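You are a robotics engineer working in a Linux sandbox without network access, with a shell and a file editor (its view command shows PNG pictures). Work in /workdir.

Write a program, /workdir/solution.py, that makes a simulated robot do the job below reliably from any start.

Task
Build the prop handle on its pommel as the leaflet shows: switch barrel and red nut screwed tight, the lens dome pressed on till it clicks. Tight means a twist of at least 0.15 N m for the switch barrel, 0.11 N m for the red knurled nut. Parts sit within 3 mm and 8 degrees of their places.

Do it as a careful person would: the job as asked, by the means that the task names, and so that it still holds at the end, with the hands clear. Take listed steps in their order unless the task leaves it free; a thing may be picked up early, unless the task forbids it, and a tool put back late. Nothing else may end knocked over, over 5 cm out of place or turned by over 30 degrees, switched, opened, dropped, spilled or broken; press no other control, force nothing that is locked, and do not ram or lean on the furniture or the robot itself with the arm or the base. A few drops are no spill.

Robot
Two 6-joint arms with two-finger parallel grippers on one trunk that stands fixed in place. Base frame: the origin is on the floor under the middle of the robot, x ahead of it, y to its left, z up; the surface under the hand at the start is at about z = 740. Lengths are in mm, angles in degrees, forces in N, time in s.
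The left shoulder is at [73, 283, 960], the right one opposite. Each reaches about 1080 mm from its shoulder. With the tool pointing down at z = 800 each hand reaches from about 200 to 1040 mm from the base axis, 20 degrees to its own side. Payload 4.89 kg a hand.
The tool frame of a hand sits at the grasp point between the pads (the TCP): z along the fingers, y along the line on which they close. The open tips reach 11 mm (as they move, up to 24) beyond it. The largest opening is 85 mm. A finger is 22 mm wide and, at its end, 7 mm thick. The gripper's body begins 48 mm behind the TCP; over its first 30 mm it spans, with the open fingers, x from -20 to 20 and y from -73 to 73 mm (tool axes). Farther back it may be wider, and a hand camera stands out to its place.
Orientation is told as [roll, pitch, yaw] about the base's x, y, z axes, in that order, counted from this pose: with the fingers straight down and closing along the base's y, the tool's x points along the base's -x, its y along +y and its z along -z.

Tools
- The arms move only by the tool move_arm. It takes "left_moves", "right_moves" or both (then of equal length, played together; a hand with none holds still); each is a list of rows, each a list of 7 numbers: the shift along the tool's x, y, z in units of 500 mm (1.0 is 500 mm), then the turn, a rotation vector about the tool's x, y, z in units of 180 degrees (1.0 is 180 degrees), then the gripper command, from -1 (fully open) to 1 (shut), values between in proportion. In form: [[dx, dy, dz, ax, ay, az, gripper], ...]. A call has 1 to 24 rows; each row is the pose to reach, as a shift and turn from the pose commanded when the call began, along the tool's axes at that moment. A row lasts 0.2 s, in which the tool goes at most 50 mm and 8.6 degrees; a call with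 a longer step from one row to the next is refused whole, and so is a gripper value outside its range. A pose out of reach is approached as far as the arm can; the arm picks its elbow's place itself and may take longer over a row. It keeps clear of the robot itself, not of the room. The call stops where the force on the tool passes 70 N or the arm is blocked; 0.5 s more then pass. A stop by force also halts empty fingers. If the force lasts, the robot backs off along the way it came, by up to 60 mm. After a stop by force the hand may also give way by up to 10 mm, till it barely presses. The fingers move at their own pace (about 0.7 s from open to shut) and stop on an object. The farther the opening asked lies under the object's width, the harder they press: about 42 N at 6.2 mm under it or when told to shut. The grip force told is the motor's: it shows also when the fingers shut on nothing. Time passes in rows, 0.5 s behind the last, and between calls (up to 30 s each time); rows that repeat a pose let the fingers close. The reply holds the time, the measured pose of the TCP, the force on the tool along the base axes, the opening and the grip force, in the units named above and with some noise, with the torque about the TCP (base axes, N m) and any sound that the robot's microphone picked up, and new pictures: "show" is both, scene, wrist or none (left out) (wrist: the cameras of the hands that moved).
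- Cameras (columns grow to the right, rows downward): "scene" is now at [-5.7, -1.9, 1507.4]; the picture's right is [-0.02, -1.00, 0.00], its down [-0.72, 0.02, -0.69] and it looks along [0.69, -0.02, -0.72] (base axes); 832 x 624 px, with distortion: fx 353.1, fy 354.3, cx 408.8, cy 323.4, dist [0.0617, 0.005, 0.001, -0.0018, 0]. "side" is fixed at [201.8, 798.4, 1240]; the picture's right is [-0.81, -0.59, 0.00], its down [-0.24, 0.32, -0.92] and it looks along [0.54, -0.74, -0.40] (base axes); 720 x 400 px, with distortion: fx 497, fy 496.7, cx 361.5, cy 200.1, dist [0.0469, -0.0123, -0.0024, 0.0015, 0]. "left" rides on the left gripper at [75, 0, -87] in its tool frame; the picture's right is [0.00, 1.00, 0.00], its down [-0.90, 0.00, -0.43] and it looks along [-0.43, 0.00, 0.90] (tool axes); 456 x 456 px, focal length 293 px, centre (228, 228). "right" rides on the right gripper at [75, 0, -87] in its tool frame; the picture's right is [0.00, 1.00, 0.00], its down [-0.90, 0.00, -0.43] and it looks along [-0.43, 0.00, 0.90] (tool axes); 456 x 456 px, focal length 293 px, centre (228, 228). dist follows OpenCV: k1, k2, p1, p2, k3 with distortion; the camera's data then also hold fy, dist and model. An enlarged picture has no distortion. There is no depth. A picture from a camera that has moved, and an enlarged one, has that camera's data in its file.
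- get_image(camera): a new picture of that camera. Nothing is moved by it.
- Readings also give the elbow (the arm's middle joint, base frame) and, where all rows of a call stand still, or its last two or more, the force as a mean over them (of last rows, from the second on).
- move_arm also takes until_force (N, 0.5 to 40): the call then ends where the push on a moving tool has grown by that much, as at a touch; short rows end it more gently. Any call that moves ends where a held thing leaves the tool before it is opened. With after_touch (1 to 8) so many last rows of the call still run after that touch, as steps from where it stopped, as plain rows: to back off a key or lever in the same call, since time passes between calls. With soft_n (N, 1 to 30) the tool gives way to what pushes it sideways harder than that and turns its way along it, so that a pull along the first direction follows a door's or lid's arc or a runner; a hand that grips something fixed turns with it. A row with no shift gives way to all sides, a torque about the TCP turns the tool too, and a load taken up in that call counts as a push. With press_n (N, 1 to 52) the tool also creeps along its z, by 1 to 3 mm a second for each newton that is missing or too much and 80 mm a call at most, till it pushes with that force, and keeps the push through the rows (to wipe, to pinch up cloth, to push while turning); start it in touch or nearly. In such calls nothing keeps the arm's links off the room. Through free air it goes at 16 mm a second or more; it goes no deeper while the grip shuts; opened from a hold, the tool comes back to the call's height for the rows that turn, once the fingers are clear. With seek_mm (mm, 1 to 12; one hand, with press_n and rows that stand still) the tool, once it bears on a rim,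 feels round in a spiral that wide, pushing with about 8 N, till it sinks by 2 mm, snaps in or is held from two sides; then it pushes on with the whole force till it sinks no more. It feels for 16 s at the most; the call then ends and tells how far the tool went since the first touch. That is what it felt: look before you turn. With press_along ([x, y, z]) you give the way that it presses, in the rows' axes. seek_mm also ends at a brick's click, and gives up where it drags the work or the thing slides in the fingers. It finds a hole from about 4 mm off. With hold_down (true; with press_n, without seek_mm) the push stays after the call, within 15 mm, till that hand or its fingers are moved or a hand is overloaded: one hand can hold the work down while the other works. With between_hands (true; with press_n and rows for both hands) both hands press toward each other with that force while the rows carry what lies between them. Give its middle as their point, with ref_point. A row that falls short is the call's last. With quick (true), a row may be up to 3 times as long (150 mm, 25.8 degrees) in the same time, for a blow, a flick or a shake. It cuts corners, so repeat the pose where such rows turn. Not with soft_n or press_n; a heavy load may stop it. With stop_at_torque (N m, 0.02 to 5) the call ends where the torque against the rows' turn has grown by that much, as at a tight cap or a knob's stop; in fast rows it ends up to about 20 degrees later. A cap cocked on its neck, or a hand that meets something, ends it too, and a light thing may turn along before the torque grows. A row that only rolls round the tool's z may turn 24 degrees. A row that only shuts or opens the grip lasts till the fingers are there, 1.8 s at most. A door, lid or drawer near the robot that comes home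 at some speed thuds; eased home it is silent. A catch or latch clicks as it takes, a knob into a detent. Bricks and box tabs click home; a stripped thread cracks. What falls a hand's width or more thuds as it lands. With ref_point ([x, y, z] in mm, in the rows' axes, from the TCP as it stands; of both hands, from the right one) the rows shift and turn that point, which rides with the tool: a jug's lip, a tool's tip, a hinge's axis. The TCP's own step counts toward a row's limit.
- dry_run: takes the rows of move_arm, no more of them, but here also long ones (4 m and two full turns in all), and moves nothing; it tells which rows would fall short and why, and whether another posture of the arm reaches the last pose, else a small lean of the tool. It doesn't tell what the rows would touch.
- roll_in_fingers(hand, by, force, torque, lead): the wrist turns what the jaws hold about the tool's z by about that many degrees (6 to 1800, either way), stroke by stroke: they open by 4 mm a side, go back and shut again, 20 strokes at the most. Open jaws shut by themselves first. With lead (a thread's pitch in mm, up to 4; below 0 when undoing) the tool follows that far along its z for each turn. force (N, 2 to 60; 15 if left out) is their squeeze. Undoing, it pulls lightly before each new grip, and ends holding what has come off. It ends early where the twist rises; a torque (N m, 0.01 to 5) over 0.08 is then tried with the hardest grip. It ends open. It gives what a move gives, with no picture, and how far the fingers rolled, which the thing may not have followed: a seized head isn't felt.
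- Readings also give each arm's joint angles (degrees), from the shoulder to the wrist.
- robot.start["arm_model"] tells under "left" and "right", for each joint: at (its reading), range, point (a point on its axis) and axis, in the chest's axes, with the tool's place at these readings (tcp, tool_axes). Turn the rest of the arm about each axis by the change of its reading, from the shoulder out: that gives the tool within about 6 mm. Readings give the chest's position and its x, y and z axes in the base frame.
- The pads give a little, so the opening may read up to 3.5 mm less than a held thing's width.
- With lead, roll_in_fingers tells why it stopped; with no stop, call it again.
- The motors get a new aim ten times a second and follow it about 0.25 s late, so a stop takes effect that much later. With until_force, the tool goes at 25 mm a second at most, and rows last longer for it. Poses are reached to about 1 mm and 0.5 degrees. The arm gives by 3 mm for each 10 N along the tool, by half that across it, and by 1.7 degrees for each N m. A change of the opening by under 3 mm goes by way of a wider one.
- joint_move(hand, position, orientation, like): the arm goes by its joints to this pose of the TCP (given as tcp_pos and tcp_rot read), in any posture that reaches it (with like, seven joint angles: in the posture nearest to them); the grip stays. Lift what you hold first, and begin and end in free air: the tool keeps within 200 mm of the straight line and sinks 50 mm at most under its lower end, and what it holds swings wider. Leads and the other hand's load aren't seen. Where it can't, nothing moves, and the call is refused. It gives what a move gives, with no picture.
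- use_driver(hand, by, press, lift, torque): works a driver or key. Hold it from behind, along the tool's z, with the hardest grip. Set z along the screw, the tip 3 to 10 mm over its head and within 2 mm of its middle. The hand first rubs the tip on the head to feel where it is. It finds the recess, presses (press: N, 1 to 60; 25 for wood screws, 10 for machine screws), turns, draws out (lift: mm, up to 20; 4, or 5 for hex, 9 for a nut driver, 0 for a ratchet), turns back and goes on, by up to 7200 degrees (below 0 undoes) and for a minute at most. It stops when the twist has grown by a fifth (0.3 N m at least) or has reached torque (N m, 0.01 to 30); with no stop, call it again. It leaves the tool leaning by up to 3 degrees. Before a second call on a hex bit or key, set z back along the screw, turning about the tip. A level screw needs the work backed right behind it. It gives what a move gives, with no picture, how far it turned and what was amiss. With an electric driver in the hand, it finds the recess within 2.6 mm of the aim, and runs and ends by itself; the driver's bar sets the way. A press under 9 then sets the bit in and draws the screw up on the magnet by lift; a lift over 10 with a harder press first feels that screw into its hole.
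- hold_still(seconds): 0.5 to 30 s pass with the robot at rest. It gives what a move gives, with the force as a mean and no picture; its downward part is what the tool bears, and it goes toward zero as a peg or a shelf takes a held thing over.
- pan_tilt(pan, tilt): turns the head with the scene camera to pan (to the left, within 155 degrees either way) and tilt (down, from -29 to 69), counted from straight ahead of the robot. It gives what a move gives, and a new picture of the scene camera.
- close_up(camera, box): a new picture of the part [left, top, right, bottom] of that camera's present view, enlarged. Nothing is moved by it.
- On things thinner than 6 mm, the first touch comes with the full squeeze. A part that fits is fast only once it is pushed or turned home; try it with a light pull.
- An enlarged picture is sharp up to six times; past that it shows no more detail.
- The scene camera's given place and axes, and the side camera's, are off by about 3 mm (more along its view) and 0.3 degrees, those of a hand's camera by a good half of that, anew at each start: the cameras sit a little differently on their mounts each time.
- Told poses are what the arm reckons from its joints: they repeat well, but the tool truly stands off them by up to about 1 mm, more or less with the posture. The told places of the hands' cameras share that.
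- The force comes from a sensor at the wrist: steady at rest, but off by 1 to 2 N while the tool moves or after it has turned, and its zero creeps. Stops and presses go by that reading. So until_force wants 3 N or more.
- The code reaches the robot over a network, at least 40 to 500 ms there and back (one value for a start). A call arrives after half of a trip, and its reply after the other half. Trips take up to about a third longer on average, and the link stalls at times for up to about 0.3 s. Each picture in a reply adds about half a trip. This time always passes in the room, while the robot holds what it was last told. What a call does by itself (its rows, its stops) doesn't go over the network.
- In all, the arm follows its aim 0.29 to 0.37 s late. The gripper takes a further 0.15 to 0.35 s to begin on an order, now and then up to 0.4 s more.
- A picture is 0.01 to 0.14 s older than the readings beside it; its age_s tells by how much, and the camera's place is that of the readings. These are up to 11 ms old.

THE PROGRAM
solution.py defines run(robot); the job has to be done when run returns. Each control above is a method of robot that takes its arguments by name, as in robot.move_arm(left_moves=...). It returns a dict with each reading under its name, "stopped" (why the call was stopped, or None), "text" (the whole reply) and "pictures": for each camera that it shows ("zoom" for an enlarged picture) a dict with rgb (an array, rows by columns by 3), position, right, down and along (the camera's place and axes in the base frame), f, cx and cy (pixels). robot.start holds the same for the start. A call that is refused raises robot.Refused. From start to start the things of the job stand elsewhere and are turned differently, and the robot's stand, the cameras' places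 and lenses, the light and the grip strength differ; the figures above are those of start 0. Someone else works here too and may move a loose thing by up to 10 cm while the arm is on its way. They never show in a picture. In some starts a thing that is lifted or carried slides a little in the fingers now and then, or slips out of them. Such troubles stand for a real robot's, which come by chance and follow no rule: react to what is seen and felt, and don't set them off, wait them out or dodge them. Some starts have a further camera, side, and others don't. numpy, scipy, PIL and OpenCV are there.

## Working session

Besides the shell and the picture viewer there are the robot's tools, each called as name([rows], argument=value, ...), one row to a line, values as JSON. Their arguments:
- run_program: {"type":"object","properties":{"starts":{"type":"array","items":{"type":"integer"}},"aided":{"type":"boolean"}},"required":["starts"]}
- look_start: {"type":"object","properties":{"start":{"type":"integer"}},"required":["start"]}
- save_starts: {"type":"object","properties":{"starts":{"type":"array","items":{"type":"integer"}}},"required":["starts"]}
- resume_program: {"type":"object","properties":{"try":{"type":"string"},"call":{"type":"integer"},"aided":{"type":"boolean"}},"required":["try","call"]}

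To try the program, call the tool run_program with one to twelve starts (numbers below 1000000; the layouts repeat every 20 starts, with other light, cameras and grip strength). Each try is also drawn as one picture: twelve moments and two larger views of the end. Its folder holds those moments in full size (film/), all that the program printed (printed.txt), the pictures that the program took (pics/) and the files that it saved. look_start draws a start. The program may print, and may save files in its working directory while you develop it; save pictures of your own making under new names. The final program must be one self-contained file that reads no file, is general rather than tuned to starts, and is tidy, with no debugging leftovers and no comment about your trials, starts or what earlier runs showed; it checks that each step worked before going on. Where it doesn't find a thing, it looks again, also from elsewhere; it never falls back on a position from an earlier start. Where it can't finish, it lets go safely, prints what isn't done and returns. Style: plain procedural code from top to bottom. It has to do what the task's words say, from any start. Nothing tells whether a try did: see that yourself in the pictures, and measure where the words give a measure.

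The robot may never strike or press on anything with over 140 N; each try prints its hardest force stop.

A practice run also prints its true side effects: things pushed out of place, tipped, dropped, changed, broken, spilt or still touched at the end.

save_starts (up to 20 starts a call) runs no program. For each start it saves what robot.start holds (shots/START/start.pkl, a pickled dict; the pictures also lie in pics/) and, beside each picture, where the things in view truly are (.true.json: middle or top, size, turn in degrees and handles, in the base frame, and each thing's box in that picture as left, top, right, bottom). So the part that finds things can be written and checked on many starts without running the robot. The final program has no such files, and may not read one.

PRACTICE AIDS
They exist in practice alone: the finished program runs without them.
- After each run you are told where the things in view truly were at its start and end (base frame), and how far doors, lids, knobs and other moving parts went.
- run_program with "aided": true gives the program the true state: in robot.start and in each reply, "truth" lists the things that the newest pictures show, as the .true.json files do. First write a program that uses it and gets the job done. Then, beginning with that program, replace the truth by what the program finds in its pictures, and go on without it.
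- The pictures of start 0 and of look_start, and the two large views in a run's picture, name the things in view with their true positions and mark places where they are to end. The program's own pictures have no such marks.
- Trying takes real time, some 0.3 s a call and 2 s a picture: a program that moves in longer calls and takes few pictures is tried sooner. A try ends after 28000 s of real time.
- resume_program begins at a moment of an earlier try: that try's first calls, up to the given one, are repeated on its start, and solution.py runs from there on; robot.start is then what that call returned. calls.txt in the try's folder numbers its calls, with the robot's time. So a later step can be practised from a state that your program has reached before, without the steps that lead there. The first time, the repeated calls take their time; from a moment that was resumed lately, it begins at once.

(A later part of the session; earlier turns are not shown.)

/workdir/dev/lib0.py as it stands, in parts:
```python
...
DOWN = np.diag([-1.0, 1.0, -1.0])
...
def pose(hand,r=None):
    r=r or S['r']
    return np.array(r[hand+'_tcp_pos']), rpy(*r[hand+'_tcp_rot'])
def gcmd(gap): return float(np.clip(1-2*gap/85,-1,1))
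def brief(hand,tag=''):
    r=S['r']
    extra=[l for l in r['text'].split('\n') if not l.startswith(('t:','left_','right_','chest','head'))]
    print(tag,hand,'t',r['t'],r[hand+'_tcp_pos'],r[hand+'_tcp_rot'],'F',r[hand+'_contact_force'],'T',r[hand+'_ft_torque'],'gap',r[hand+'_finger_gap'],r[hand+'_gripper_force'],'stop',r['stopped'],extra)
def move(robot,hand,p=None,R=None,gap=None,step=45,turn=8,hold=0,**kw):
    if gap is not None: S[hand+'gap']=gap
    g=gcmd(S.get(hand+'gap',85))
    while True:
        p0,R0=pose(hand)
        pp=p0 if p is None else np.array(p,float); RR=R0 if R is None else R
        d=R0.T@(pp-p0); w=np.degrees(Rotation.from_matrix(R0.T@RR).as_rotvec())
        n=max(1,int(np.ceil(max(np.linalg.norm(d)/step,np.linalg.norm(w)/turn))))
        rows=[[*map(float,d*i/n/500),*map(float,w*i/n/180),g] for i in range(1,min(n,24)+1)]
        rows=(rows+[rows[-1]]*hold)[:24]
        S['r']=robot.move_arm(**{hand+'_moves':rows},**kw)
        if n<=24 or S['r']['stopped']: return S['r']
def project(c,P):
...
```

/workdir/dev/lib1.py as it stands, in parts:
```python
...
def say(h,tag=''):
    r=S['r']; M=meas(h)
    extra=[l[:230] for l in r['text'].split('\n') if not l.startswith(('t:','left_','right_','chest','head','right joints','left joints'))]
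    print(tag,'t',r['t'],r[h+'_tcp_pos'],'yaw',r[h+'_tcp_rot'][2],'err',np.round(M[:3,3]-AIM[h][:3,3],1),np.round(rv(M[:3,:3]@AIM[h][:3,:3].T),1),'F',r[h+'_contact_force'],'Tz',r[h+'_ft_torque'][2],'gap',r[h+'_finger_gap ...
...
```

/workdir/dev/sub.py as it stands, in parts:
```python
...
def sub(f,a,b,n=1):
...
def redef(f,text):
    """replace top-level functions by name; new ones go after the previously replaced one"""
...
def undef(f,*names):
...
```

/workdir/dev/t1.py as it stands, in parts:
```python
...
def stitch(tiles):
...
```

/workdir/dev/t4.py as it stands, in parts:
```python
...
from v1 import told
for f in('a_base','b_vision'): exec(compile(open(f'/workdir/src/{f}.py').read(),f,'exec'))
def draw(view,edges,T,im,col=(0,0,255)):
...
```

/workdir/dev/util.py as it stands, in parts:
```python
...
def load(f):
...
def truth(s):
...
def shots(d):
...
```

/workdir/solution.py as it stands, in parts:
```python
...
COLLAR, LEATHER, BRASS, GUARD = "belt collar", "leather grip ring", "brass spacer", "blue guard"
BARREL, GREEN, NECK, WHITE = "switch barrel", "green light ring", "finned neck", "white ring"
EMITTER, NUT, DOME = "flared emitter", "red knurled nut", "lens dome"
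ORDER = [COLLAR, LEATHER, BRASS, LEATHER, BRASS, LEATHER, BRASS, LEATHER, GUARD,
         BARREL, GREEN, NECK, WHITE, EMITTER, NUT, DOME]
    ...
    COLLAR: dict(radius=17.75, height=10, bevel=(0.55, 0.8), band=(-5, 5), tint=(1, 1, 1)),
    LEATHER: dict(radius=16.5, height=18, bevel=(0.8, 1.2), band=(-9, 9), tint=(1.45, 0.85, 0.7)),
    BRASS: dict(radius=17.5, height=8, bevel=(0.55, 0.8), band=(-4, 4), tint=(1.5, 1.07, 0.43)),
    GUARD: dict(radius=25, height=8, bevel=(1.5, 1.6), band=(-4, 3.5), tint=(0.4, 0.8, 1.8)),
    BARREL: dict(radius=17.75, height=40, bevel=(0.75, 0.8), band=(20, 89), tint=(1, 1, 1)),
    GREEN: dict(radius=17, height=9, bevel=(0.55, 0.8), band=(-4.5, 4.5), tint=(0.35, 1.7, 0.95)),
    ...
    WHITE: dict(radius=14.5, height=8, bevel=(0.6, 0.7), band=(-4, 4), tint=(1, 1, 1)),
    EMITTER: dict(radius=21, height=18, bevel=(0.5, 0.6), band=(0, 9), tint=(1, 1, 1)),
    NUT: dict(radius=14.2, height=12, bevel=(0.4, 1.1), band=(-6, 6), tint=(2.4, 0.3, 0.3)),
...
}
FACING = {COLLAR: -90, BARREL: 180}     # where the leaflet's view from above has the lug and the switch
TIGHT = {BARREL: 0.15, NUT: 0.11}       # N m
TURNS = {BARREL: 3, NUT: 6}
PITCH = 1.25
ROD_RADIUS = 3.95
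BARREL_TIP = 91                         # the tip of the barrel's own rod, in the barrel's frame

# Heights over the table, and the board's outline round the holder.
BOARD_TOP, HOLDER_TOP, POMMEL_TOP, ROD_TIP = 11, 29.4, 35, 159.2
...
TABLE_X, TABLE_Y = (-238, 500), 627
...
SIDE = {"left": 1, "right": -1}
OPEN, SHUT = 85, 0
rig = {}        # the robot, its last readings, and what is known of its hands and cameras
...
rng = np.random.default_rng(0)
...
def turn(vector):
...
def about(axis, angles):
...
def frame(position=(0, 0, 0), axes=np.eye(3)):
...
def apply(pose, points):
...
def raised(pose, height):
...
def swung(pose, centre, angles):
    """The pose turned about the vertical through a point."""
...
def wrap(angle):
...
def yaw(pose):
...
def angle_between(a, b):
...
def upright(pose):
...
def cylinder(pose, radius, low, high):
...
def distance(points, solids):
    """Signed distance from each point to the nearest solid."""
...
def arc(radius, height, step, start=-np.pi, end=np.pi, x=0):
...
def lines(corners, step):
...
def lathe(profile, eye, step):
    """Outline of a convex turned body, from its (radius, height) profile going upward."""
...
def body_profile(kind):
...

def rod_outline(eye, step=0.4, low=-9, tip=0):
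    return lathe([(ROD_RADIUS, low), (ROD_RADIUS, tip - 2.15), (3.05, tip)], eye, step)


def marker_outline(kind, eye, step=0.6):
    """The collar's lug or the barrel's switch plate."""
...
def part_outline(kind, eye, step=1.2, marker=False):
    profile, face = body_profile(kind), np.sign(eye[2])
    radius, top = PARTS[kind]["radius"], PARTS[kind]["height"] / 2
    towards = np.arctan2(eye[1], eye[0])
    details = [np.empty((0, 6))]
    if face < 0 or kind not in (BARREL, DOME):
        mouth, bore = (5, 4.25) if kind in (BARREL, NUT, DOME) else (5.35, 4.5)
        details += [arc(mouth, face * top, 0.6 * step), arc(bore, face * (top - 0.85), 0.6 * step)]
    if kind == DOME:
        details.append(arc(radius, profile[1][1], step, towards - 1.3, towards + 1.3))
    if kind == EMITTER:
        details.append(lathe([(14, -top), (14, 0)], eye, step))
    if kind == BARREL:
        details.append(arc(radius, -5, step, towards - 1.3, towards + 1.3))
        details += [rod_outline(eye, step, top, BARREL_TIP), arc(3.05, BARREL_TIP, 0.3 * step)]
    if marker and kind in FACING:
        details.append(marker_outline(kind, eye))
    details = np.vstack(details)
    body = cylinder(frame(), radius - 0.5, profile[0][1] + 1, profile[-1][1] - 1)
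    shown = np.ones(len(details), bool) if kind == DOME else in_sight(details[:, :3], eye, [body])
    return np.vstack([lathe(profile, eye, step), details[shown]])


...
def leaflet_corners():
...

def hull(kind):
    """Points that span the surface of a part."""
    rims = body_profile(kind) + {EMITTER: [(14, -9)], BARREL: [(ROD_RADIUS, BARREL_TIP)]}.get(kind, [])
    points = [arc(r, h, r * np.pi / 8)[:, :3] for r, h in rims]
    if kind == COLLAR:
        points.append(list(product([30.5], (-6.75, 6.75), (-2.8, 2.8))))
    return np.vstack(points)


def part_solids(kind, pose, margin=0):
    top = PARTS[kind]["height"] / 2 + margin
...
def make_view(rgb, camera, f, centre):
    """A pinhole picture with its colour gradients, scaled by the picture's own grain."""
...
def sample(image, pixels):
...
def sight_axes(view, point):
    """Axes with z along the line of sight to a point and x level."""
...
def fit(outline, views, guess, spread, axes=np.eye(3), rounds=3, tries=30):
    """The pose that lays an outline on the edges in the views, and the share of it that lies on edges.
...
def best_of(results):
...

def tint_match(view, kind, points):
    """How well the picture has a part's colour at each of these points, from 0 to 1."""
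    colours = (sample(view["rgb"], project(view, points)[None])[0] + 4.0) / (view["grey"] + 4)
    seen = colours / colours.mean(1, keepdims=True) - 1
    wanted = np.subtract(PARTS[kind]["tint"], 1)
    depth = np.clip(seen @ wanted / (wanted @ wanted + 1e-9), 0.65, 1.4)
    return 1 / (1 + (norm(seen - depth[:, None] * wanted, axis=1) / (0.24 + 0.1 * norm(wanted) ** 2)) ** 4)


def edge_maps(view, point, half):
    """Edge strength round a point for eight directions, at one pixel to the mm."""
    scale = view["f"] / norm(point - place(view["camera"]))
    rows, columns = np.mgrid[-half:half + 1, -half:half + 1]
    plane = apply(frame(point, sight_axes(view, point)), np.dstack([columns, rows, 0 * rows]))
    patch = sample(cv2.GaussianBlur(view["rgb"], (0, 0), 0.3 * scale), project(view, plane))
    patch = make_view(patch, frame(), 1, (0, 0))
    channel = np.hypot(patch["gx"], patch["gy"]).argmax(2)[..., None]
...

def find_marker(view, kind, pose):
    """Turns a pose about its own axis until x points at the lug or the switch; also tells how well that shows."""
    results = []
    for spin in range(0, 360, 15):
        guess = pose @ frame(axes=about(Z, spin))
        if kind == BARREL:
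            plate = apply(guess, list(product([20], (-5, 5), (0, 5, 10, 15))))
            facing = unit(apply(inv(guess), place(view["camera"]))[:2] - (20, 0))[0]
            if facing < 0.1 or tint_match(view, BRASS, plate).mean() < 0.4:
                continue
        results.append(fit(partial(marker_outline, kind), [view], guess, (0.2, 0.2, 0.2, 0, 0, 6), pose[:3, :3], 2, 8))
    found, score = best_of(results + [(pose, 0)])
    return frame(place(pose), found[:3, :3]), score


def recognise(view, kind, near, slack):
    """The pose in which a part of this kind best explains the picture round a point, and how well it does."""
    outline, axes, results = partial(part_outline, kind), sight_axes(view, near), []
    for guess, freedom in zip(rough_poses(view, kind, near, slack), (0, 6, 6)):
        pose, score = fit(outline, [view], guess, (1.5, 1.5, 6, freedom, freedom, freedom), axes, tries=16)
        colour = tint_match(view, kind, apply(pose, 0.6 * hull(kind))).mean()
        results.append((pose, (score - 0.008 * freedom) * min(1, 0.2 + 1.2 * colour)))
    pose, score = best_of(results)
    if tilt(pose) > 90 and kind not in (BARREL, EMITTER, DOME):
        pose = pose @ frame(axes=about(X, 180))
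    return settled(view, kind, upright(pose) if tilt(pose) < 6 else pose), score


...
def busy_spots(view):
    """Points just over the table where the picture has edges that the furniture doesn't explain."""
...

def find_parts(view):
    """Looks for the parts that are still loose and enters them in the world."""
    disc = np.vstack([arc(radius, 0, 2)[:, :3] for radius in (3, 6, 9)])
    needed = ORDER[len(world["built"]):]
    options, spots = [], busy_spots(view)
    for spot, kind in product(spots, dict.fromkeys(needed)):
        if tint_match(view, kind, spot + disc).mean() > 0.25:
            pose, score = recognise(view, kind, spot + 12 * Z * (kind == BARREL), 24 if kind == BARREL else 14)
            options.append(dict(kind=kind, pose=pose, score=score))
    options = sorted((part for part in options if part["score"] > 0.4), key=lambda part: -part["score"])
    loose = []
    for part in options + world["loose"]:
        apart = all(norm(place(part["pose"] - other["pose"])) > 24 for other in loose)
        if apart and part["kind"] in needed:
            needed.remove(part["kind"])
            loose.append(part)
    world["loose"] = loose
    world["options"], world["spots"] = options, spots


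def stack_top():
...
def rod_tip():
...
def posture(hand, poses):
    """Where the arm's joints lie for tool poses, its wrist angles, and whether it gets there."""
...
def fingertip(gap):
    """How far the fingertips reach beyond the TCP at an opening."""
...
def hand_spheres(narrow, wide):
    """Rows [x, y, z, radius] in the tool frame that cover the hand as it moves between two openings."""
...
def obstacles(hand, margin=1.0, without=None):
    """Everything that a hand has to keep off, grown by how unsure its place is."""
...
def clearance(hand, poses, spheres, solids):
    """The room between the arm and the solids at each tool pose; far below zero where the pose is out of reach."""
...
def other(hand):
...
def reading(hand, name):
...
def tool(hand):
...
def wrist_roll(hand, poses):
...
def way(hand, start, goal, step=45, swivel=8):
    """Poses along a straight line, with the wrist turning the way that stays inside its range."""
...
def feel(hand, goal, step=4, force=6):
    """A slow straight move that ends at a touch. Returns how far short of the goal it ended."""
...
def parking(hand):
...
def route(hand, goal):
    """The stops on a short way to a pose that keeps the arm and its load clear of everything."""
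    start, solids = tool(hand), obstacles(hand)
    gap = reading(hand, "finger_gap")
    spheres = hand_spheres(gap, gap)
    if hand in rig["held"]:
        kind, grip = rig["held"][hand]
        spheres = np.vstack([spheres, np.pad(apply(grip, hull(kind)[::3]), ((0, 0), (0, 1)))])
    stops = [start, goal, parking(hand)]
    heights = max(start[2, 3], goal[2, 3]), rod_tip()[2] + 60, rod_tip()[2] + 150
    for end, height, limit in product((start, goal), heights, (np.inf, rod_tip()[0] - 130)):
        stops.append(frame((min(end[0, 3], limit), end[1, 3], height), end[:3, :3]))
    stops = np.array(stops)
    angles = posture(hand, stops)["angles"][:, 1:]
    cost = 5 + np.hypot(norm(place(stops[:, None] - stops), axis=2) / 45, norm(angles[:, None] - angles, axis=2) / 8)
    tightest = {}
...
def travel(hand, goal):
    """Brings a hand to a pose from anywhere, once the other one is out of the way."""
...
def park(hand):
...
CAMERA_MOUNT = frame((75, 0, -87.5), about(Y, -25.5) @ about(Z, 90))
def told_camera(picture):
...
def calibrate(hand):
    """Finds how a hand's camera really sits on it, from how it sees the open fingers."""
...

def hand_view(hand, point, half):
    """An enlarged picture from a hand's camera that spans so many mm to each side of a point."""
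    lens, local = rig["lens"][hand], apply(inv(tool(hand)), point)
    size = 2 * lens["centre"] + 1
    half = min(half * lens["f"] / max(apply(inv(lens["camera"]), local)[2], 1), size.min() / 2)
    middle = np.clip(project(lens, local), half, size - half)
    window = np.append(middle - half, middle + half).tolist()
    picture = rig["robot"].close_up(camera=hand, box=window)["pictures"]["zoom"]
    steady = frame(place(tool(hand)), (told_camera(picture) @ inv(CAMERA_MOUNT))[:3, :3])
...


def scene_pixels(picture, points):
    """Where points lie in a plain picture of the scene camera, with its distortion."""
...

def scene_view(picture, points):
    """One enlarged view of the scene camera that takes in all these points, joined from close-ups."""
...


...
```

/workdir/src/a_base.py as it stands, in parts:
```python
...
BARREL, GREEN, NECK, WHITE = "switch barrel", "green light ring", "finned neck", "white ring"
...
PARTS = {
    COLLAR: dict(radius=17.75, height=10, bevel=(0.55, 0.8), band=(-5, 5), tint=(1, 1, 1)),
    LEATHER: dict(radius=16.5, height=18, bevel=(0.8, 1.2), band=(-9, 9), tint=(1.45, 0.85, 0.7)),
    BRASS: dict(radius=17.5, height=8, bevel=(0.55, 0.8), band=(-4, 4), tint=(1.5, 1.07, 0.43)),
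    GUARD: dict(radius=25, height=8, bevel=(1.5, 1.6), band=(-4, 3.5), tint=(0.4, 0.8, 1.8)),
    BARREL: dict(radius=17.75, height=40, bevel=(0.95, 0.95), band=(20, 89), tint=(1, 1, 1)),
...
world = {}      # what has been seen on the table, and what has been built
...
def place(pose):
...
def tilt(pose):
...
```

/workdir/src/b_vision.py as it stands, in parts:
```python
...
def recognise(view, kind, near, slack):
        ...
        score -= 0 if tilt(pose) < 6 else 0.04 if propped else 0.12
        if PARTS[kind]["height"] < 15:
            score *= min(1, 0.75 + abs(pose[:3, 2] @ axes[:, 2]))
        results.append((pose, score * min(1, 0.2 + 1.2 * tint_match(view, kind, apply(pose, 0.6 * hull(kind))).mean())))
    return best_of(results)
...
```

```bash
cd /workdir/dev && python - <<'E'
from sub import *
sub('b_vision','''        if PARTS[kind]["height"] < 15:
            score *= min(1, 0.75 + abs(pose[:3, 2] @ axes[:, 2]))
''','''        side_on, face_on = norm(pose[:3, 2] @ axes[:, :2]), abs(pose[:3, 2] @ axes[:, 2])
        score *= min(1, 0.5 + 1.5 * side_on if kind == BARREL else 0.65 + PARTS[kind]["height"] / 70 + face_on)
''')
E
cat >> t4.py <<'E'
if os.environ.get('K'):
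    for p in world['options']:
        if os.environ['K'] in p['kind']: print(p['kind'],p['score'],place(p['pose']),tilt(p['pose']))
E
K=dome python t4.py 7; python - <<'E'
from util import *
for t in truth(7): print(t['name'],t['centre'],t['tilt'])
E
```

```text
start 7 spots 16 n 16 10.3s
   OK  belt collar [557.0, 271.0, 756.0] 0 [('belt ', 0.79, [7.0, 6.0, 0.0], 0), ('finne', 0.65, [3.0, 5.0, 2.0], 0), ('flare', 0.38, [-4.0, 3.0, 7.0], 14)]
   OK  finned neck [819.0, -276.0, 758.0] 0 [('finne', 0.81, [-4.0, 0.0, 0.0], 0), ('belt ', 0.53, [0.0, -1.0, -2.0], 0), ('flare', 0.34, [-8.0, 2.0, 2.0], 0)]
   OK  white ring [632.0, -353.0, 744.0] 0 [('white', 0.69, [-4.0, 2.0, 0.0], 0), ('finne', 0.33, [-12.0, 6.0, 3.0], 0), ('flare', 0.32, [-8.0, 4.0, 17.0], 93)]
   OK  flared emitter [848.0, 81.0, 755.0] 38 [('belt ', 0.49, [-9.0, -7.0, -0.0], 40), ('flare', 0.42, [-8.0, -4.0, 5.0], 139), ('finne', 0.38, [-7.0, -7.0, 1.0], 42)]
   MISS green lens dome [862.0, -74.0, 748.0] 0 []
    fla0.42 swi0.56 whi0.69 gre0.70 lea0.74 false [('switc', 0.34), ('switc', 0.3)]
lens dome 0.827124788913704 [837.79174251 -72.60868529 764.34795638] 45.52374913632924
belt collar [557.0, 271.0, 756.0] 0
leather grip ring [739.0, 353.0, 760.0] 0
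brass spacer [536.0, 17.0, 744.0] 0
leather grip ring [631.0, 108.0, 760.0] 0
brass spacer [566.0, 132.0, 755.0] 0
leather grip ring [654.0, 258.0, 760.0] 0
brass spacer [586.0, 407.0, 755.0] 0
leather grip ring [704.0, 427.0, 749.0] 0
blue guard [592.0, -115.0, 755.0] 0
green light ring [555.0, -284.0, 754.0] 39
finned neck [819.0, -276.0, 758.0] 0
white ring [632.0, -353.0, 744.0] 0
flared emitter [848.0, 81.0, 755.0] 38
switch barrel [611.0, 43.0, 806.0] 0
red knurled nut [680.0, -120.0, 757.0] 0
green lens dome [862.0, -74.0, 748.0] 0
```

```bash
cd /workdir && grep -E "^(touch|press|turn|shut|on|down|over)" runs/007_start0/printed.txt | cut -c1-330; echo; cut -c1-900 runs/009_start0/printed.txt | grep -v '^\s*$' | tail -22; grep -E "^(press|on|shut)" runs/008_start0/printed.txt | cut -c1-420 | tail -6; cd dev; python - <<'E'
from util import *
for s in range(20):
    d=json.load(open(glob.glob(f'/workdir/shots/{s}/pics/*scene.true.json')[0]))
    if s==0: print({k:(v if k!='things' else v[0]) for k,v in d.items()})
E
```

```text
down t 23.1 [705.2, -124.1, 776.5] yaw 0.0 err [-0.3 -0.1  0.2] [0.  0.1 0. ] F [-0.6, 0.4, 0.0] Tz 0.01 gap 45.2 0.0
shut t 24.6 [705.2, -124.1, 776.4] yaw 0.0 err [-0.3 -0.1  0.1] [0. 0. 0.] F [-0.1, 0.1, 0.0] Tz 0.02 gap 28.8 41.7
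over t 29.1 [787.0, -1.6, 928.8] yaw 0.0 err [-0.2  0.6  0.4] [0. 0. 0.] F [0.4, 0.2, -0.3] Tz 0.01 gap 28.8 41.7
on t 31.5 [787.2, -1.8, 912.4] yaw 0.0 err [0.  0.4 0. ] [0.  0.1 0. ] F [-0.6, -0.2, -0.1] Tz 0.0 gap 28.8 41.4
down t 34.4 [787.5, -1.7, 860.7] yaw 0.0 err [0.3 0.5 0.3] [0. 0. 0.] F [0.4, -0.2, -0.5] Tz 0.0 gap 28.8 42.4
down t 46.6 [641.1, -214.6, 851.5] yaw 0.0 err [ 0.3  0.4 -0.1] [0.1 0.  0. ] F [-1.1, -0.1, 1.6] Tz 0.01 gap 24.8 0.1
shut t 48.1 [641.1, -214.8, 851.5] yaw 0.0 err [ 0.3  0.2 -0.1] [0. 0. 0.] F [-0.9, -1.0, 1.5] Tz 0.03 gap 7.6 41.6
over t 51.5 [787.1, -1.6, 1009.6] yaw 0.0 err [-0.6  0.5  0.8] [0. 0. 0.] F [-0.3, 0.1, -0.6] Tz -0.01 gap 7.6 42.2
touch t 55.1 [787.7, -1.9, 994.3] yaw 0.0 err [ 0.   0.2 10.5] [0. 0. 0.] F [0.6, -1.1, 1.3] Tz 0.03 gap 7.6 41.6 stopped in row 14 (right hand): the force on the tool changed by as much as was asked; the commanded pose now lies on the row's line, as far along as the tool got
press t 57.0 [787.5, -2.0, 994.3] yaw 0.0 err [-0.2  0.1  0. ] [0. 0. 0.] F [0.7, -1.4, 7.8] Tz 0.0 gap 7.6 41.6
turn t 59.0 [787.0, -2.2, 993.8] yaw -120.0 err [-0.7 -0.1 -0.5] [ 0.1 -0.  -0. ] F [2.5, -6.2, 3.3] Tz -0.02 gap 7.6 42.0

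seen [ 637.46 -331.84  759.02] 0.5447417310002625
pre t 178.4 [635.9, -331.9, 797.1] yaw 0.5 err [-1.6 -0.1 -0.2] [-0.   0.1  0.1] F [2.7, -6.0, -2.9] Tz -0.05 gap 45.2 0.0
down t 179.9 [636.1, -332.2, 777.3] yaw 0.5 err [-1.4 -0.4 -0. ] [0.  0.  0.1] F [0.8, -0.3, -0.8] Tz 0.01 gap 45.2 0.0
shut t 181.8 [636.0, -332.2, 777.2] yaw 0.5 err [-1.5 -0.4 -0.1] [0.  0.  0.1] F [1.1, -0.3, -0.8] Tz 0.0 gap 28.8 42.4
in hand [-1.3   0.38 18.28] [-2.11  0.06 19.72] [-0.2  -0.61] 0.5239890632388494
over t 187.7 [785.9, -2.6, 1028.9] yaw 0.5 err [ 0.3 -0.5  0.2] [0.  0.  0.1] F [0.5, -0.8, -0.5] Tz 0.0 gap 28.8 41.6
on t 191.4 [785.6, -2.3, 1011.2] yaw 0.5 err [ 0.  -0.2  7.5] [-0.   0.1  0.1] F [0.5, 0.2, -0.4] Tz -0.02 gap 28.8 41.7 stopped in row 15 (right hand): the force on the tool changed by as much as was asked; the commanded pose now lies on the row's line, as far along as the tool got
[('white', [788.0, -2.0, 779.0], -91.0, [775.0, 783.0]), ('switc', [790.0, -4.0, 944.0], 43.0, [889.0, 1000.0]), ('red k', [788.0, -2.0, 991.0], 45.0, [985.0, 997.0])]
first t 193.7 [786.0, -2.7, 1011.0] yaw -99.7 err [ 0.4 -0.6  0.1] [-0.  -0.1 -0.1] F [3.3, -5.4, -3.0] Tz -0.06 gap 28.8 41.7
(150.1, 0.06, 3.3, '') (150.1, 0.05, 4.5, '') (-90.1, -0.04, -3.5, '') [786.9, -3.2, 1009.5]
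(150.3, 0.05, 2.9, '') (150.2, 0.06, 2.8, '') (-90.1, -0.08, -3.1, '') [786.4, -3.2, 1008.9]
(150.4, 0.02, 2.4, '') (150.3, 0.03, 3.0, '') (-89.7, -0.05, -3.1, '') [786.6, -3.0, 1008.6]
(149.9, 0.06, 2.3, '') (149.9, 0.06, 2.3, '') (-90.2, -0.04, -2.4, '') [786.5, -2.6, 1007.2]
(150.2, 0.03, 3.5, '') (150.1, 0.04, 3.8, '') (-90.0, -0.06, -3.3, '') [786.0, -3.0, 1006.8]
(150.1, 0.04, 3.6, '') (149.6, 0.06, 3.2, '') (-90.4, -0.04, -2.8, '') [786.1, -2.9, 1005.7]
(150.4, 0.05, 2.7, '') (150.3, 0.05, 2.4, '') (-89.9, -0.02, -3.1, '') [786.3, -2.6, 1005.1]
(150.4, 0.06, 2.8, '') (150.3, 0.06, 2.7, '') (-89.8, -0.06, -3.9, '') [786.8, -2.8, 1004.3]
stop t 296.4 [786.5, -2.6, 1003.6] yaw 16.3 err [ 0.9 -0.5  0. ] [  0.2  -0.1 106.3] F [0.7, -1.3, -0.2] Tz -0.15 gap 28.4 41.6 stopped in row 3 (right hand): the torque grew by the amount asked; the commanded pose is now the measured one
[('white', [787.0, -2.0, 779.0], -84.0, [775.0, 783.0]), ('switc', [788.0, -4.0, 944.0], 45.0, [888.0, 1000.0]), ('red k', [786.0, -3.0, 983.0], 52.0, [977.0, 990.0])]
(13.8, 0.02, -0.1, '') (10.7, 0.05, -0.4, '') (8.0, 0.15, -1.1, '') (5.2, 0.16, -0.5, '') (2.2, 0.19, -1.0, '') (-1.1, 0.17, -0.5, '') (-3.5, 0.3, -0.6, '') (-6.2, 0.47, -0.9, '') (-9.5, 0.41, -1.3, '') (-12.5, 0.37, -1.1, '') (-15.7, 0.3, -1.2, '') (-18.7, 0.23, -1.7, '') (-21.8, 0.21, -1.8, '') (-24.5, 0.31, -1.7, '') (-27.4, 0.45, -1.5, '') (-30.3, 0.44, -1.1, '') (-33.5, 0.39, -2.0, '') (-36.7, 0.31, -2.1, '') (-39.6, 0.23, -1.3, '') (-42.9, 0.19, -2.7, '') (-48.5, 0.4, -1.6, '') (-54.6, 0.39, -2.1, '') (-60.7, 0.25, -2.3, '') (-66.8, 0.15, -2.7, '') (-72.4, 0.33, -2.1, '') (-78.4, 0.36, -3.7, '') (-84.7, 0.21, -2.9, '') (-90.6, 0.21, -3.4, '') (-96.4, 0.46, -3.7, '') (-102.5, 0.31, -3.3, '') (-108.9, 0.19, -3.5, '') (-114.8, 0.29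, -4.2, '') (-120.5, 0.39, -4.4, '') (-126.6, 0.26, -3.4, '') (-133.0, 0.16, -3.7, '') (-138.4, 0.39, -4.2, '') (-144.6, 0.36, -4.5, '') [('white', [787.0, 
open (-145.1, -0.08, -4.0, '')
[('white', [787.0, -2.0, 779.0], -91.0, [775.0, 783.0]), ('switc', [789.0, -4.0, 944.0], 30.0, [889.0, 1000.0]), ('red k', [788.0, -2.0, 983.0], 32.0, [977.0, 989.0])]
on t 174.9 [788.4, -2.2, 1013.0] yaw 0.1 err [-0.1 -0.  -0.1] [-0.1 -0.   0.1] F [-0.7, 0.2, 0.0] Tz 0.01 gap 28.8 42.1
shut t 245.1 [848.9, -155.1, 775.3] yaw 0.3 err [ 0.5 -0.1 -1. ] [0.  0.  0.3] F [-1.3, -0.6, 5.1] Tz -0.02 gap 20.8 41.6
on t 251.8 [788.5, -2.5, 1016.1] yaw 0.3 err [-0.5 -0.3  6.7] [0.1 0.  0.3] F [0.1, 0.2, 0.5] Tz 0.0 gap 20.8 41.7 stopped in row 6 (right hand): the force on the tool changed by as much as was asked; the commanded pose now lies on the row's line, as far along as the tool got
press t 254.1 [788.7, -2.4, 1016.0] yaw 0.3 err [-0.3 -0.2 -0.1] [ 0.2 -0.1  0.3] F [0.0, -0.1, 9.5] Tz 0.01 gap 20.8 41.5
press t 256.2 [788.3, -2.5, 1015.9] yaw 0.3 err [-0.7 -0.3 -0.1] [ 0.2 -0.4  0.3] F [0.1, 0.1, 20.2] Tz 0.0 gap 20.8 41.9
press t 258.3 [788.4, -2.6, 1015.9] yaw 0.3 err [-0.6 -0.4  0. ] [ 0.3 -0.5  0.3] F [0.2, -0.9, 28.9] Tz 0.01 gap 20.8 41.5 heard: snap
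{'time_s': 0.0, 'things': {'name': 'belt collar', 'centre': [596.0, 353.0, 752.0], 'size': [49.0, 36.0, 10.0], 'yaw': 157.0, 'tilt': 21, 'foot_top_z': [737.0, 767.0], 'box': [261, 348, 278, 367]}}
```

```bash
cd /workdir/dev && python - <<'E'
from sub import *
undef('a_base','in_sight')
sub('a_base','band=(-9, 9), tint=(1.45','band=(-7, 9), tint=(1.45')
sub('a_base','band=(20, 89)','band=(24, 91)')
sub('a_base','band=(0, 9)','band=(-1.5, 9)')
sub('a_base','''FACING = {COLLAR: -90, BARREL: 180}     # where the leaflet's view from above has the lug and the switch
TIGHT = {BARREL: 0.15, NUT: 0.11}       # N m
TURNS = {BARREL: 3, NUT: 6}
''','''FACING = {COLLAR: -90, BARREL: 180}     # where the leaflet's view from above has the lug and the switch
LEAD_IN = {BARREL: 6, NUT: 15, DOME: 8}  # how far these slide over the rod's tip before they bear on it
TURNS = {BARREL: 3, NUT: 6}
TIGHT = 0.21                            # N m, safely over what the barrel and the nut need
''')
sub('a_base','''# Heights over the table''','''TABLE_HEIGHT = 740

# Heights over the table''')
redef('a_base','''
def hull(kind):
    """Points that span the round surface of a part."""
    rims = body_profile(kind) + [(ROD_RADIUS, BARREL_TIP)] * (kind == BARREL)
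    return np.vstack([arc(r, h, r * np.pi / 8)[:, :3] for r, h in rims])

def width(kind):
    """How wide a part is between the fingers; the barrel is carried by its rod."""
    return 2 * (ROD_RADIUS if kind == BARREL else PARTS[kind]["radius"])
''')
redef('a_base','''
def rod_outline(eye, step=0.4, low=-9, tip=0):
    edges = lathe([(ROD_RADIUS, low), (ROD_RADIUS, tip - 2.15), (3.05, tip)], eye, step)
    return edges[edges[:, 2] > low]
''')
redef('b_vision','''
def tint_match(view, kind, points):
    """How well the picture has a part's colour at these points, from 0 to 1."""
    colours = (sample(view["rgb"], project(view, points)[None])[0] + 4.0) / (view["grey"] + 4)
    seen = colours / colours.mean(1, keepdims=True) - 1
    wanted = np.subtract(PARTS[kind]["tint"], 1)
    depth = np.clip(seen @ wanted / (wanted @ wanted + 1e-9), 0.65, 1.4)
    match = 1 / (1 + (norm(seen - depth[:, None] * wanted, axis=1) / (0.2 + 0.1 * norm(wanted) ** 2)) ** 4)
    darkest, brightest = {NECK: (0, 0.9), WHITE: (0.9, 99)}.get(kind, (0, 99))
    return np.mean(match * np.where((colours.mean(1) > darkest) & (colours.mean(1) < brightest), 1, 0.5))

def likely_kinds(view, point, kinds):
    """Those of the kinds whose colour shows round a point."""
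    disc = point + np.vstack([arc(radius, 0, 2)[:, :3] for radius in (3, 6, 9)])
    return [kind for kind in dict.fromkeys(kinds) if kind == BARREL or tint_match(view, kind, disc) > 0.25]
''')
sub('b_vision','tint_match(view, BRASS, plate).mean()','tint_match(view, BRASS, plate)')
sub('b_vision','0.6 * hull(kind))).mean())))','0.6 * hull(kind))))))')
redef('b_vision','''
def find_parts(view, kinds):
    """Looks for loose parts of these kinds. Each place and each part goes to its most convincing sighting."""
    sightings = list(world["loose"])
    for spot in busy_spots(view):
        for kind in likely_kinds(view, spot, kinds):
            pose, score = recognise(view, kind, spot + 12 * Z * (kind == BARREL), 24 if kind == BARREL else 14)
            if score > 0.3 and all(k != kind or norm(point - place(pose)) > 20 for k, point in world["absent"]):
                sightings.append(dict(kind=kind, pose=pose, score=score))
    needed, world["loose"] = still_loose(), []
    for part in sorted(sightings, key=lambda part: -part["score"]):
        across = sight_axes(view, place(part["pose"]))[:, :2]
        apart = all(norm(place(part["pose"] - taken["pose"]) @ across) > 18 for taken in world["loose"])
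        if apart and part["kind"] in needed:
            needed.remove(part["kind"])
            world["loose"].append(part)

def still_loose():
    return ORDER[len(world["built"]):]
''')
sub('c_motion','''        spheres = np.vstack([spheres, np.pad(apply(grip, hull(kind)[::3]), ((0, 0), (0, 1)))])''','''        spheres = np.vstack([spheres, (*place(grip), 30 if kind in FACING else PARTS[kind]["radius"] + 3)])''')
sub('c_motion','''        kind, grip = rig["held"][hand]
''','''        kind, grip, _ = rig["held"][hand]
''')
redef('c_motion','''
def move(hand, goal, step=45):
    """A straight move through free air that ends at rest."""
    if not play(hand, [*way(hand, tool(hand), goal, step), goal]):
        raise RuntimeError(f"the {hand} arm was stopped: {rig['reply']['stopped']}")
    if norm(place(tool(hand) - goal)) > 6 or angle_between(tool(hand), goal) > 3:
        raise RuntimeError(f"the {hand} arm fell short")

def set_fingers(hand, gap):
    play(hand, [tool(hand)], gap)
''')
redef('c_motion','''
def hand_view(hand, points, margin):
    """An enlarged picture from a hand's camera that takes in these points, with a margin in mm."""
    lens, local = rig["lens"][hand], apply(inv(tool(hand)), np.reshape(points, (-1, 3)))
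    size, pixels = 2 * lens["centre"] + 1, project(lens, local)
    margin *= lens["f"] / max(apply(inv(lens["camera"]), local)[:, 2].mean(), 1)
    half = min(np.ptp(pixels, axis=0).max() / 2 + margin, size.min() / 2)
    middle = np.clip((pixels.min(0) + pixels.max(0)) / 2, half, size - half)
    window = np.append(middle - half, middle + half).tolist()
    picture = rig["robot"].close_up(camera=hand, box=window)["pictures"]["zoom"]
    steady = frame(place(tool(hand)), (told_camera(picture) @ inv(CAMERA_MOUNT))[:3, :3])
    return make_view(picture["rgb"], steady @ lens["camera"], picture["f"], (picture["cx"], picture["cy"]))
''')
redef('c_motion','''
def play(hand, poses, **options):
    """Takes the tool through the poses, one to a row. True unless it was stopped."""
    start = tool(hand)
    for first in range(0, len(poses), 24):
        batch = np.array(poses[first:first + 24])
        steps = inv(start) @ batch
        grip = np.full(len(steps), 1 - 2 * rig["gap"][hand] / OPEN)
        rows = np.column_stack([place(steps) / 500, Rotation.from_matrix(steps[:, :3, :3]).as_rotvec() / np.pi, grip])
        rig["reply"] = rig["robot"].move_arm(**{f"{hand}_moves": rows.round(9).tolist()}, **options)
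        if rig["reply"]["stopped"]:
            return False
        start = batch[-1]
    return True
''')
redef('c_motion','''
def set_fingers(hand, gap):
    if gap != rig["gap"][hand]:
        rig["gap"][hand] = gap
        play(hand, [tool(hand)] * 2)
''')
E
cat > ../src/d_look.py <<'E'
# ---------------------------------------------------------------- looking round

def wood_spot(picture):
    """Roughly where the wooden holder stands on the table, by its colour."""
    xs, ys = np.mgrid[520:980:2, -300:300:2]
    grid = np.dstack([xs, ys, np.full(xs.shape, TABLE_HEIGHT + HOLDER_TOP)])
    colours = sample(picture["rgb"], scene_pixels(picture, grid)) + 1.0
    colours /= np.median(colours, (0, 1))
    warmth = cv2.blur(np.clip(colours[..., 0] - colours[..., 2], 0, 0.6), (35, 35))
    return grid.reshape(-1, 3)[warmth.argmax()] - HOLDER_TOP * Z


def table_view():
    """The head's view of the whole table, and where it shows the board."""
    for pan, down in ((0, 46), (12, 52), (-12, 40)):
        picture = rig["robot"].pan_tilt(pan=pan, tilt=down)["pictures"]["scene"]
        guess = world["board"] if "board" in world else frame(wood_spot(picture))
        view = scene_view(picture, apply(guess, list(product((-300, 340), (-TABLE_Y, 0, TABLE_Y), [0]))))
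        board, score = fit(board_outline, [view], guess, (10, 10, 4, 0.3, 0.3, 1.5), rounds=5, tries=120)
        if score > 0.35:
            return view, board
    raise RuntimeError("the board with the holder is not in sight")


def viewpoints(axes, offset):
    """Two tool poses side by side from which the rod's tip lies at an offset in the tool frame."""
    return np.array([frame(rod_tip(), axes) @ frame(side * Y - offset) for side in (-24, 24)])


def sight(hand, outline, guess, axes, offset=(14, 0, 50), spread=2):
    """The place of something at the rod's tip, from two viewpoints."""
    views = []
    for go, pose in zip((travel, move), viewpoints(axes, offset)):
        go(hand, pose)
        views.append(hand_view(hand, apply(guess, outline(1000 * Z + X)[:, :3]), 8 + 3 * spread))
    found, score = fit(outline, views, guess, (spread, spread, spread, 0.1, 0.1, 0), rounds=4, tries=60)
    if score < 0.3:
        raise RuntimeError("the rod's tip is not in sight")
    return place(found)


def nearer_hand(point):
    return "left" if point[1] > 0 else "right"


def find_board():
    """Finds the board with the head, and then its exact place and height from the rod's tip."""
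    rough = world["board"] = upright(table_view()[1])
    try:
        tip = sight(nearer_hand(rod_tip()), rod_outline, frame(rod_tip()), DOWN, (20, 0, 65), 5)
    finally:
        del world["board"]
    world["board"] = frame(tip - ROD_TIP * Z, rough[:3, :3])


def survey():
    """Looks over the whole table for the leaflet and the loose parts."""
    for hand in SIDE:
        park(hand)
    view, board = table_view()
    view["camera"] = world["board"] @ inv(board) @ view["camera"]
    if "leaflet" not in world:
        edges = lines(leaflet_corners() * (0.4, 1, 0.4), 4)
        guesses = [world["board"] @ frame((185, y, 0)) for y in range(-150, 151, 50)]
        world["leaflet"] = best_of(fit(lambda eye: edges, [view], guess, (20, 25, 0, 0, 0, 5), rounds=5)
                                   for guess in guesses)[0]
    for part in world["loose"]:
        part["score"] = 0.35
    find_parts(view, still_loose())


def sightings_of(kind):
    return sorted((part for part in world["loose"] if part["kind"] == kind), key=lambda part: -part["score"])


def locate(kind):
    """The surest sighting of a loose part. If the head saw none, the hands' cameras search the table."""
    for y, x in product((-130, -390, 130, 390), (120, -110, 330)):
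        if sightings_of(kind):
            break
        hand, point = nearer_hand((x, y)), apply(world["board"], (x, y, 0))
        travel(hand, frame(apply(world["board"], (-110, y, 380)), DOWN))
        set_fingers(hand, OPEN)
        find_parts(hand_view(hand, point, 170), [kind])
    if not sightings_of(kind):
        world["absent"] = []
        raise RuntimeError(f"no {kind} is in sight")
    return sightings_of(kind)[0]


def look_at(hand, part):
    """Measures a loose part from close by. False if it has to be seen from another side first."""
    kind, near = part["kind"], place(part["pose"])
    view = hand_view(hand, apply(part["pose"], hull(kind)), 32)
    pose, score = best_of(recognise(view, kind, near, slack) for slack in (10, 30))
    rivals = set(likely_kinds(view, place(pose), still_loose())) - {kind, BARREL} if kind != BARREL else []
    if score < 0.35 or any(recognise(view, rival, place(pose), 8)[1] > score + 0.03 for rival in rivals):
        forget(part)
        world["absent"].append((kind, near))
        raise RuntimeError(f"the {kind} is not where it was seen")
    part.update(pose=pose, score=1)
    if kind != BARREL:
        return True
    part["pose"], switch = find_marker(view, kind, pose)
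    if switch < 0.3:
        x, y, _ = apply(inv(pose), place(view["camera"]))
        part["pose"] = pose @ frame(axes=about(Z, np.degrees(np.arctan2(y, x)) + 140))
    return switch >= 0.3 or tilt(pose) > 25


def forget(part):
    world["loose"] = [kept for kept in world["loose"] if kept is not part]


def look_in_hand(hand):
    """Measures how the held part sits in the fingers by now."""
    kind, grip, origin = rig["held"][hand]
    pose = tool(hand)
    view = hand_view(hand, apply(pose @ grip, hull(kind)), 16)
    outline, spin = partial(part_outline, kind, marker=kind in FACING), 3 if kind in FACING else 1
    (near, score), (far, far_score) = (
        fit(outline, [view], pose @ grip, (slide, 0.5, slide, 1, 2 * slide, spin), pose[:3, :3], 4, 60)
        for slide in (1, 4))
    if max(score, far_score) < 0.25 or not holding(hand, width(kind)):
        raise RuntimeError(f"the {kind} has slipped")
    rig["held"][hand] = kind, inv(pose) @ (far if far_score > score + 0.06 else near), origin
    return rig["held"][hand][1]


def holding(hand, size):
    return abs(reading(hand, "finger_gap") - size + 0.5) < 2.5


def inspect(hand):
    """Checks that the newest part sits on the stack, and measures where its lug or switch points."""
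    kind, pose = world["built"][-1]
    lookouts = frame(rod_tip() + 45 * Z, about(Z, (0, 70, -70, 140, -140)) @ about(Y, -20) @ DOWN) @ frame(-14 * X)
    seen = False
    for lookout in lookouts[clearance(hand, lookouts, hand_spheres(SHUT, OPEN), obstacles(hand)) > 5]:
        travel(hand, lookout)
        view = hand_view(hand, apply(pose, hull(kind)), 20)
        found, score = fit(partial(part_outline, kind), [view], pose, (1, 1, 2, 0.5, 0.5, 0), rounds=4)
        if score > 0.3 and norm(place(found - pose)) < 8:
            seen = True
            found, marker = find_marker(view, kind, found) if kind in FACING else (found, 1)
            if marker > 0.3:
                world["built"][-1] = kind, frame(place(pose), about(Z, yaw(found)))
                return found
    if not seen and kind not in LEAD_IN:
        world["built"].pop()
    raise RuntimeError(f"the {kind} does not show in its place")


E
cat > ../src/e_handle.py <<'E'
# ---------------------------------------------------------------- planning grasps

LOOKOUT = frame((-14, 0, -58))      # from a grasp back to where the hand looks at the part
SPARE_GAP = 16                      # how much wider than a part the fingers open


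def holds(kind):
    """Tool poses in a part's frame that pinch it across its middle, and how awkward each is."""
    low, high = PARTS[kind]["band"]
    half, tip = min((high - low) / 2, 18), fingertip(width(kind))
    lean, middle, aside, depth = np.array(list(product(
        range(-120, 121, 12), {low + half, high - half}, range(-9, 10, 3), np.linspace(half - 1.5, -0.5, 4)))).T
    poses = raised(frame(axes=about(Y, lean) @ DOWN), middle) @ frame(np.outer(aside, X) + np.outer(depth - tip, Z))
    x, _, z = apply(inv(poses), np.outer(np.linspace(low, high, 50), Z)).T
    overlap = (high - low) * ((np.abs(x) < 10.5) & (z < tip) & (z > tip - 36)).mean(0)
    cost = (lean / 20) ** 2 + (aside / 6) ** 2 + (8 / np.maximum(overlap, 1)) ** 2
    spins = [spin for spin in range(0, 360, 10) if kind != COLLAR or abs(wrap(2 * spin)) <= 40]
    poses = frame(axes=about(Z, spins))[:, None] @ poses[overlap > 2.8]
    return poses.reshape(-1, 4, 4), np.tile(cost[overlap > 2.8], len(spins))


def effort(hand, poses):
    """How far the hand has to go to each pose, and how far its wrist is turned there."""
    angles, now = posture(hand, poses)["angles"][:, 1:], tool(hand)
    turning = norm(angles - posture(hand, now)["angles"][1:], axis=1)
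    return turning / 80 + norm(place(poses - now), axis=1) / 600 + (norm(angles, axis=1) / 130) ** 2


def grasps(part, poses, cost, margin):
    """Yields the hands and tool poses that can take a loose part, the best first."""
    kind = part["kind"]
    spheres, own = hand_spheres(width(kind), width(kind) + SPARE_GAP), part_solids(kind, part["pose"], -0.6)
    cost = {hand: cost + effort(hand, poses) + world["setbacks"] * rng.random(len(cost)) for hand in SIDE}
    limits = np.sort(np.concatenate([*cost.values()]))[::400]
    for low, high in zip(limits, [*limits[1:], np.inf]):
        found = []
        for hand in SIDE:
            batch = np.flatnonzero((cost[hand] >= low) & (cost[hand] < high))
            both = np.array([poses[batch], poses[batch] @ LOOKOUT])
            free = clearance(hand, both, spheres, obstacles(hand, margin, part["pose"]) + own).min(0) > 0
            room = clearance(hand, both[:, free], spheres, obstacles(hand, 3, part["pose"])).min(0)
            found += [(cost[hand][k] - min(r, 0) / 4, hand, k) for k, r in zip(batch[free], room)]
        for _, hand, k in sorted(found):
            yield hand, poses[k]


def rod_places(kind):
    """The poses that a part may have as it sits just on the rod's tip."""
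    yaws = [FACING[kind]] if kind in FACING else np.arange(0, 360, 10)
    return frame(rod_tip() + (PARTS[kind]["height"] / 2 - LEAD_IN.get(kind, 10)) * Z, about(Z, yaws))


def spare_places(kind, without=None):
    """Upright poses just over a free place on the board that both hands reach."""
    grid = np.array(list(product(range(-145, 0, 20), range(-240, 241, 20), [BOARD_TOP + 4])))
    points, solids = apply(world["board"], grid), [cylinder(world["board"], 60, 0, ROD_TIP)]
    for part in world["loose"]:
        solids += part_solids(part["kind"], part["pose"]) if part["pose"] is not without else []
    cost = norm(grid[:, :2] - (-130, 0), axis=1) / 12 - np.minimum(distance(points, solids), 65)
    return frame(points[cost.argmin()] + PARTS[kind]["height"] / 2 * Z, about(Z, np.arange(0, 360, 10)))


def beside(kind, grip):
    """Where the rod's tip has to be, in the tool frame, to show clear of the held part."""
    return apply(grip, hull(kind)).max(0) * (1, 0, 1) + (4, 0, 22)


def plan_release(hand, kind, grip, places):
    """The handiest tool pose that brings a held part to one of these places; None if there is none."""
    poses = places @ inv(grip)
    on_rod = norm(place(places[0]) - rod_tip()) < 30
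    passed = [poses, raised(poses, 30 if on_rod else 50)]
    passed += list(viewpoints(poses[:, :3, :3], beside(kind, grip))) if on_rod else []
    spheres = hand_spheres(width(kind), width(kind) + SPARE_GAP)
    poses = poses[clearance(hand, np.array(passed), spheres, obstacles(hand, 2)).min(0) > 0]
    return poses[effort(hand, poses).argmin()] if len(poses) else None


def plan_grasp(part):
    """A hand and a tool pose to take a part with, and whether it can go on the rod when held so."""
    kind = part["kind"]
    poses, cost = holds(kind)
    from_above = (tilt(poses) > 179) & (norm(place(poses)[:, :2], axis=1) < 1) & (np.abs(yaw(poses)) < 35)
    for worst, direct, margin in product((12, np.inf), (True, False), (1, 0.3)):
        usable = (cost < worst) & (from_above & (tilt(part["pose"]) < 25) if direct and kind == BARREL else True)
        if not usable.any() or part.get("stood") and not direct:
            continue
        places, refused = rod_places(kind) if direct else spare_places(kind, part["pose"]), set()
        for hand, goal in grasps(part, part["pose"] @ poses[usable], cost[usable], margin):
            grip = inv(goal) @ part["pose"]
            alike = hand, *grip[:3, 0 if kind in FACING and direct else 2:].round(1).flat
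            if alike not in refused and plan_release(hand, kind, grip, places) is not None:
                return hand, goal, direct
            refused.add(alike)
    raise RuntimeError(f"neither hand can take the {kind}")


# ---------------------------------------------------------------- picking and placing

def approach(part):
    """Brings a hand up to a part, and looks at it until the planned grasp fits what is seen."""
    sure = False
    for looks in range(7):
        hand, goal, direct = plan_grasp(part)
        lookout = goal @ LOOKOUT
        if sure and norm(place(tool(hand) - lookout)) < 12 and angle_between(tool(hand), lookout) < 16:
            return hand, goal, direct
        set_fingers(hand, width(part["kind"]) + SPARE_GAP)
        travel(hand, lookout)
        if sure and looks > 3:
            return hand, goal, direct
        sure = look_at(hand, part)
    raise RuntimeError(f"the {part['kind']} does not show clearly")


def take_hold(hand, goal, size, gap=SHUT):
    """Goes in along the fingers and shuts them on something of this size."""
    opening, ready = rig["gap"][hand], goal @ frame(-40 * Z)
    move(hand, ready, 20)
    if feel(hand, goal) < 2.5:
        set_fingers(hand, gap)
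        if holding(hand, size):
            return
    set_fingers(hand, opening)
    move(hand, ready, 15)
    raise RuntimeError(f"the {hand} hand missed its hold")


def pick(part):
    hand, goal, direct = approach(part)
    take_hold(hand, goal, width(part["kind"]))
    grip = inv(tool(hand)) @ part["pose"]
    rig["held"][hand] = part["kind"], frame(place(grip) * (1, 0, 1), grip[:3, :3]), goal
    forget(part)
    move(hand, raised(goal, 45), 15)
    return hand, direct


def put_down(hand, goal):
    """Lowers the held part until it touches at about this tool pose, and lets go."""
    kind, grip, _ = rig["held"][hand]
    travel(hand, raised(goal, 45))
    if not feel(hand, raised(goal, 4)):
        feel(hand, raised(goal, -7), 1.5, 4)
    world["loose"].append(dict(kind=kind, pose=tool(hand) @ grip, score=2))
    let_go(hand)
    move(hand, tool(hand) @ frame(-45 * Z), 15)


def let_go(hand):
    set_fingers(hand, width(rig["held"].pop(hand)[0]) + SPARE_GAP)


def fetch(kind):
    """Picks a part up so that it can go on the rod. One that lies awkwardly is first stood on a free place."""
    while True:
        hand, direct = pick(locate(kind))
        if direct:
            return hand
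        goal = plan_release(hand, kind, look_in_hand(hand), spare_places(kind))
        if goal is None:
            raise RuntimeError(f"there is no room to stand the {kind}")
        put_down(hand, goal)
        world["loose"][-1]["stood"] = True


def line_up(hand):
    """Holds the part just over the rod. Returns the tool pose at which its bore meets the tip."""
    kind, grip, _ = rig["held"][hand]
    goal = plan_release(hand, kind, grip, rod_places(kind))
    if goal is None:
        raise RuntimeError(f"the {kind} cannot go on the rod as it is held")
    tip = sight(hand, rod_outline, frame(rod_tip()), goal[:3, :3], beside(kind, grip))
    grip = look_in_hand(hand)
    facing = about(Z, FACING.get(kind, yaw(goal @ grip)))
    mouth = frame(tip + PARTS[kind]["height"] / 2 * Z, facing) @ inv(grip)
    rise = mouth[2, 3] + 12 - tool(hand)[2, 3]
    if rise > 0:
        move(hand, raised(tool(hand), rise))
    move(hand, raised(mouth, 9), 15)
    move(hand, raised(mouth, 4), 3)
    return mouth


def enter_built(kind):
    seat = np.append(place(world["board"])[:2], stack_top() + PARTS[kind]["height"] / 2)
    world["built"].append((kind, frame(seat, about(Z, FACING.get(kind, 0)))))


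def thread_on(hand):
    """Feels the held part onto the rod, lowers it as far as the hand can go, and lets go."""
    kind = rig["held"][hand][0]
    for attempt in range(3):
        mouth = line_up(hand)
        feel(hand, raised(mouth, -3 - LEAD_IN.get(kind, 7)), 1.5, 5)
        for seek in ({}, dict(seek_mm=3))[:attempt + 1]:
            if mouth[2, 3] - tool(hand)[2, 3] < 4:
                play(hand, [tool(hand)] * 4, press_n=8, **seek)
        if mouth[2, 3] - tool(hand)[2, 3] >= 4:
            break
        move(hand, raised(mouth, 25), 10)
    else:
        raise RuntimeError(f"the {kind} does not go on the rod")
    if kind == BARREL:
        start_thread(hand)
    elif kind not in LEAD_IN:
        lower = raised(mouth, -np.arange(10, rod_tip()[2] - stack_top() - 1))
        room = clearance(hand, lower, hand_spheres(width(kind), width(kind) + SPARE_GAP), obstacles(hand))
        feel(hand, lower[np.cumprod(room[1:] > 1.5).sum()], 5, 8)
    enter_built(kind)
    let_go(hand)
    move(hand, raised(tool(hand), rod_tip()[2] + 45 - tool(hand)[2, 3]), 25)


E
cat > ../src/f_fasten.py <<'E'
# ---------------------------------------------------------------- fastening

def wind(hand, pose, centre, start, end, step, lead=0, **options):
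    """Turns a tool pose clockwise about the rod, from one angle to another. True unless it was stopped."""
    marks = np.linspace(start, end, int(abs(end - start) / 165) + 2)
    for a, b in zip(marks, marks[1:]):
        angles = np.linspace(a, b, int(abs(b - a) / step) + 2)
        if not play(hand, raised(swung(pose, centre, -angles), (start - angles) * lead / 360), **options):
            return False
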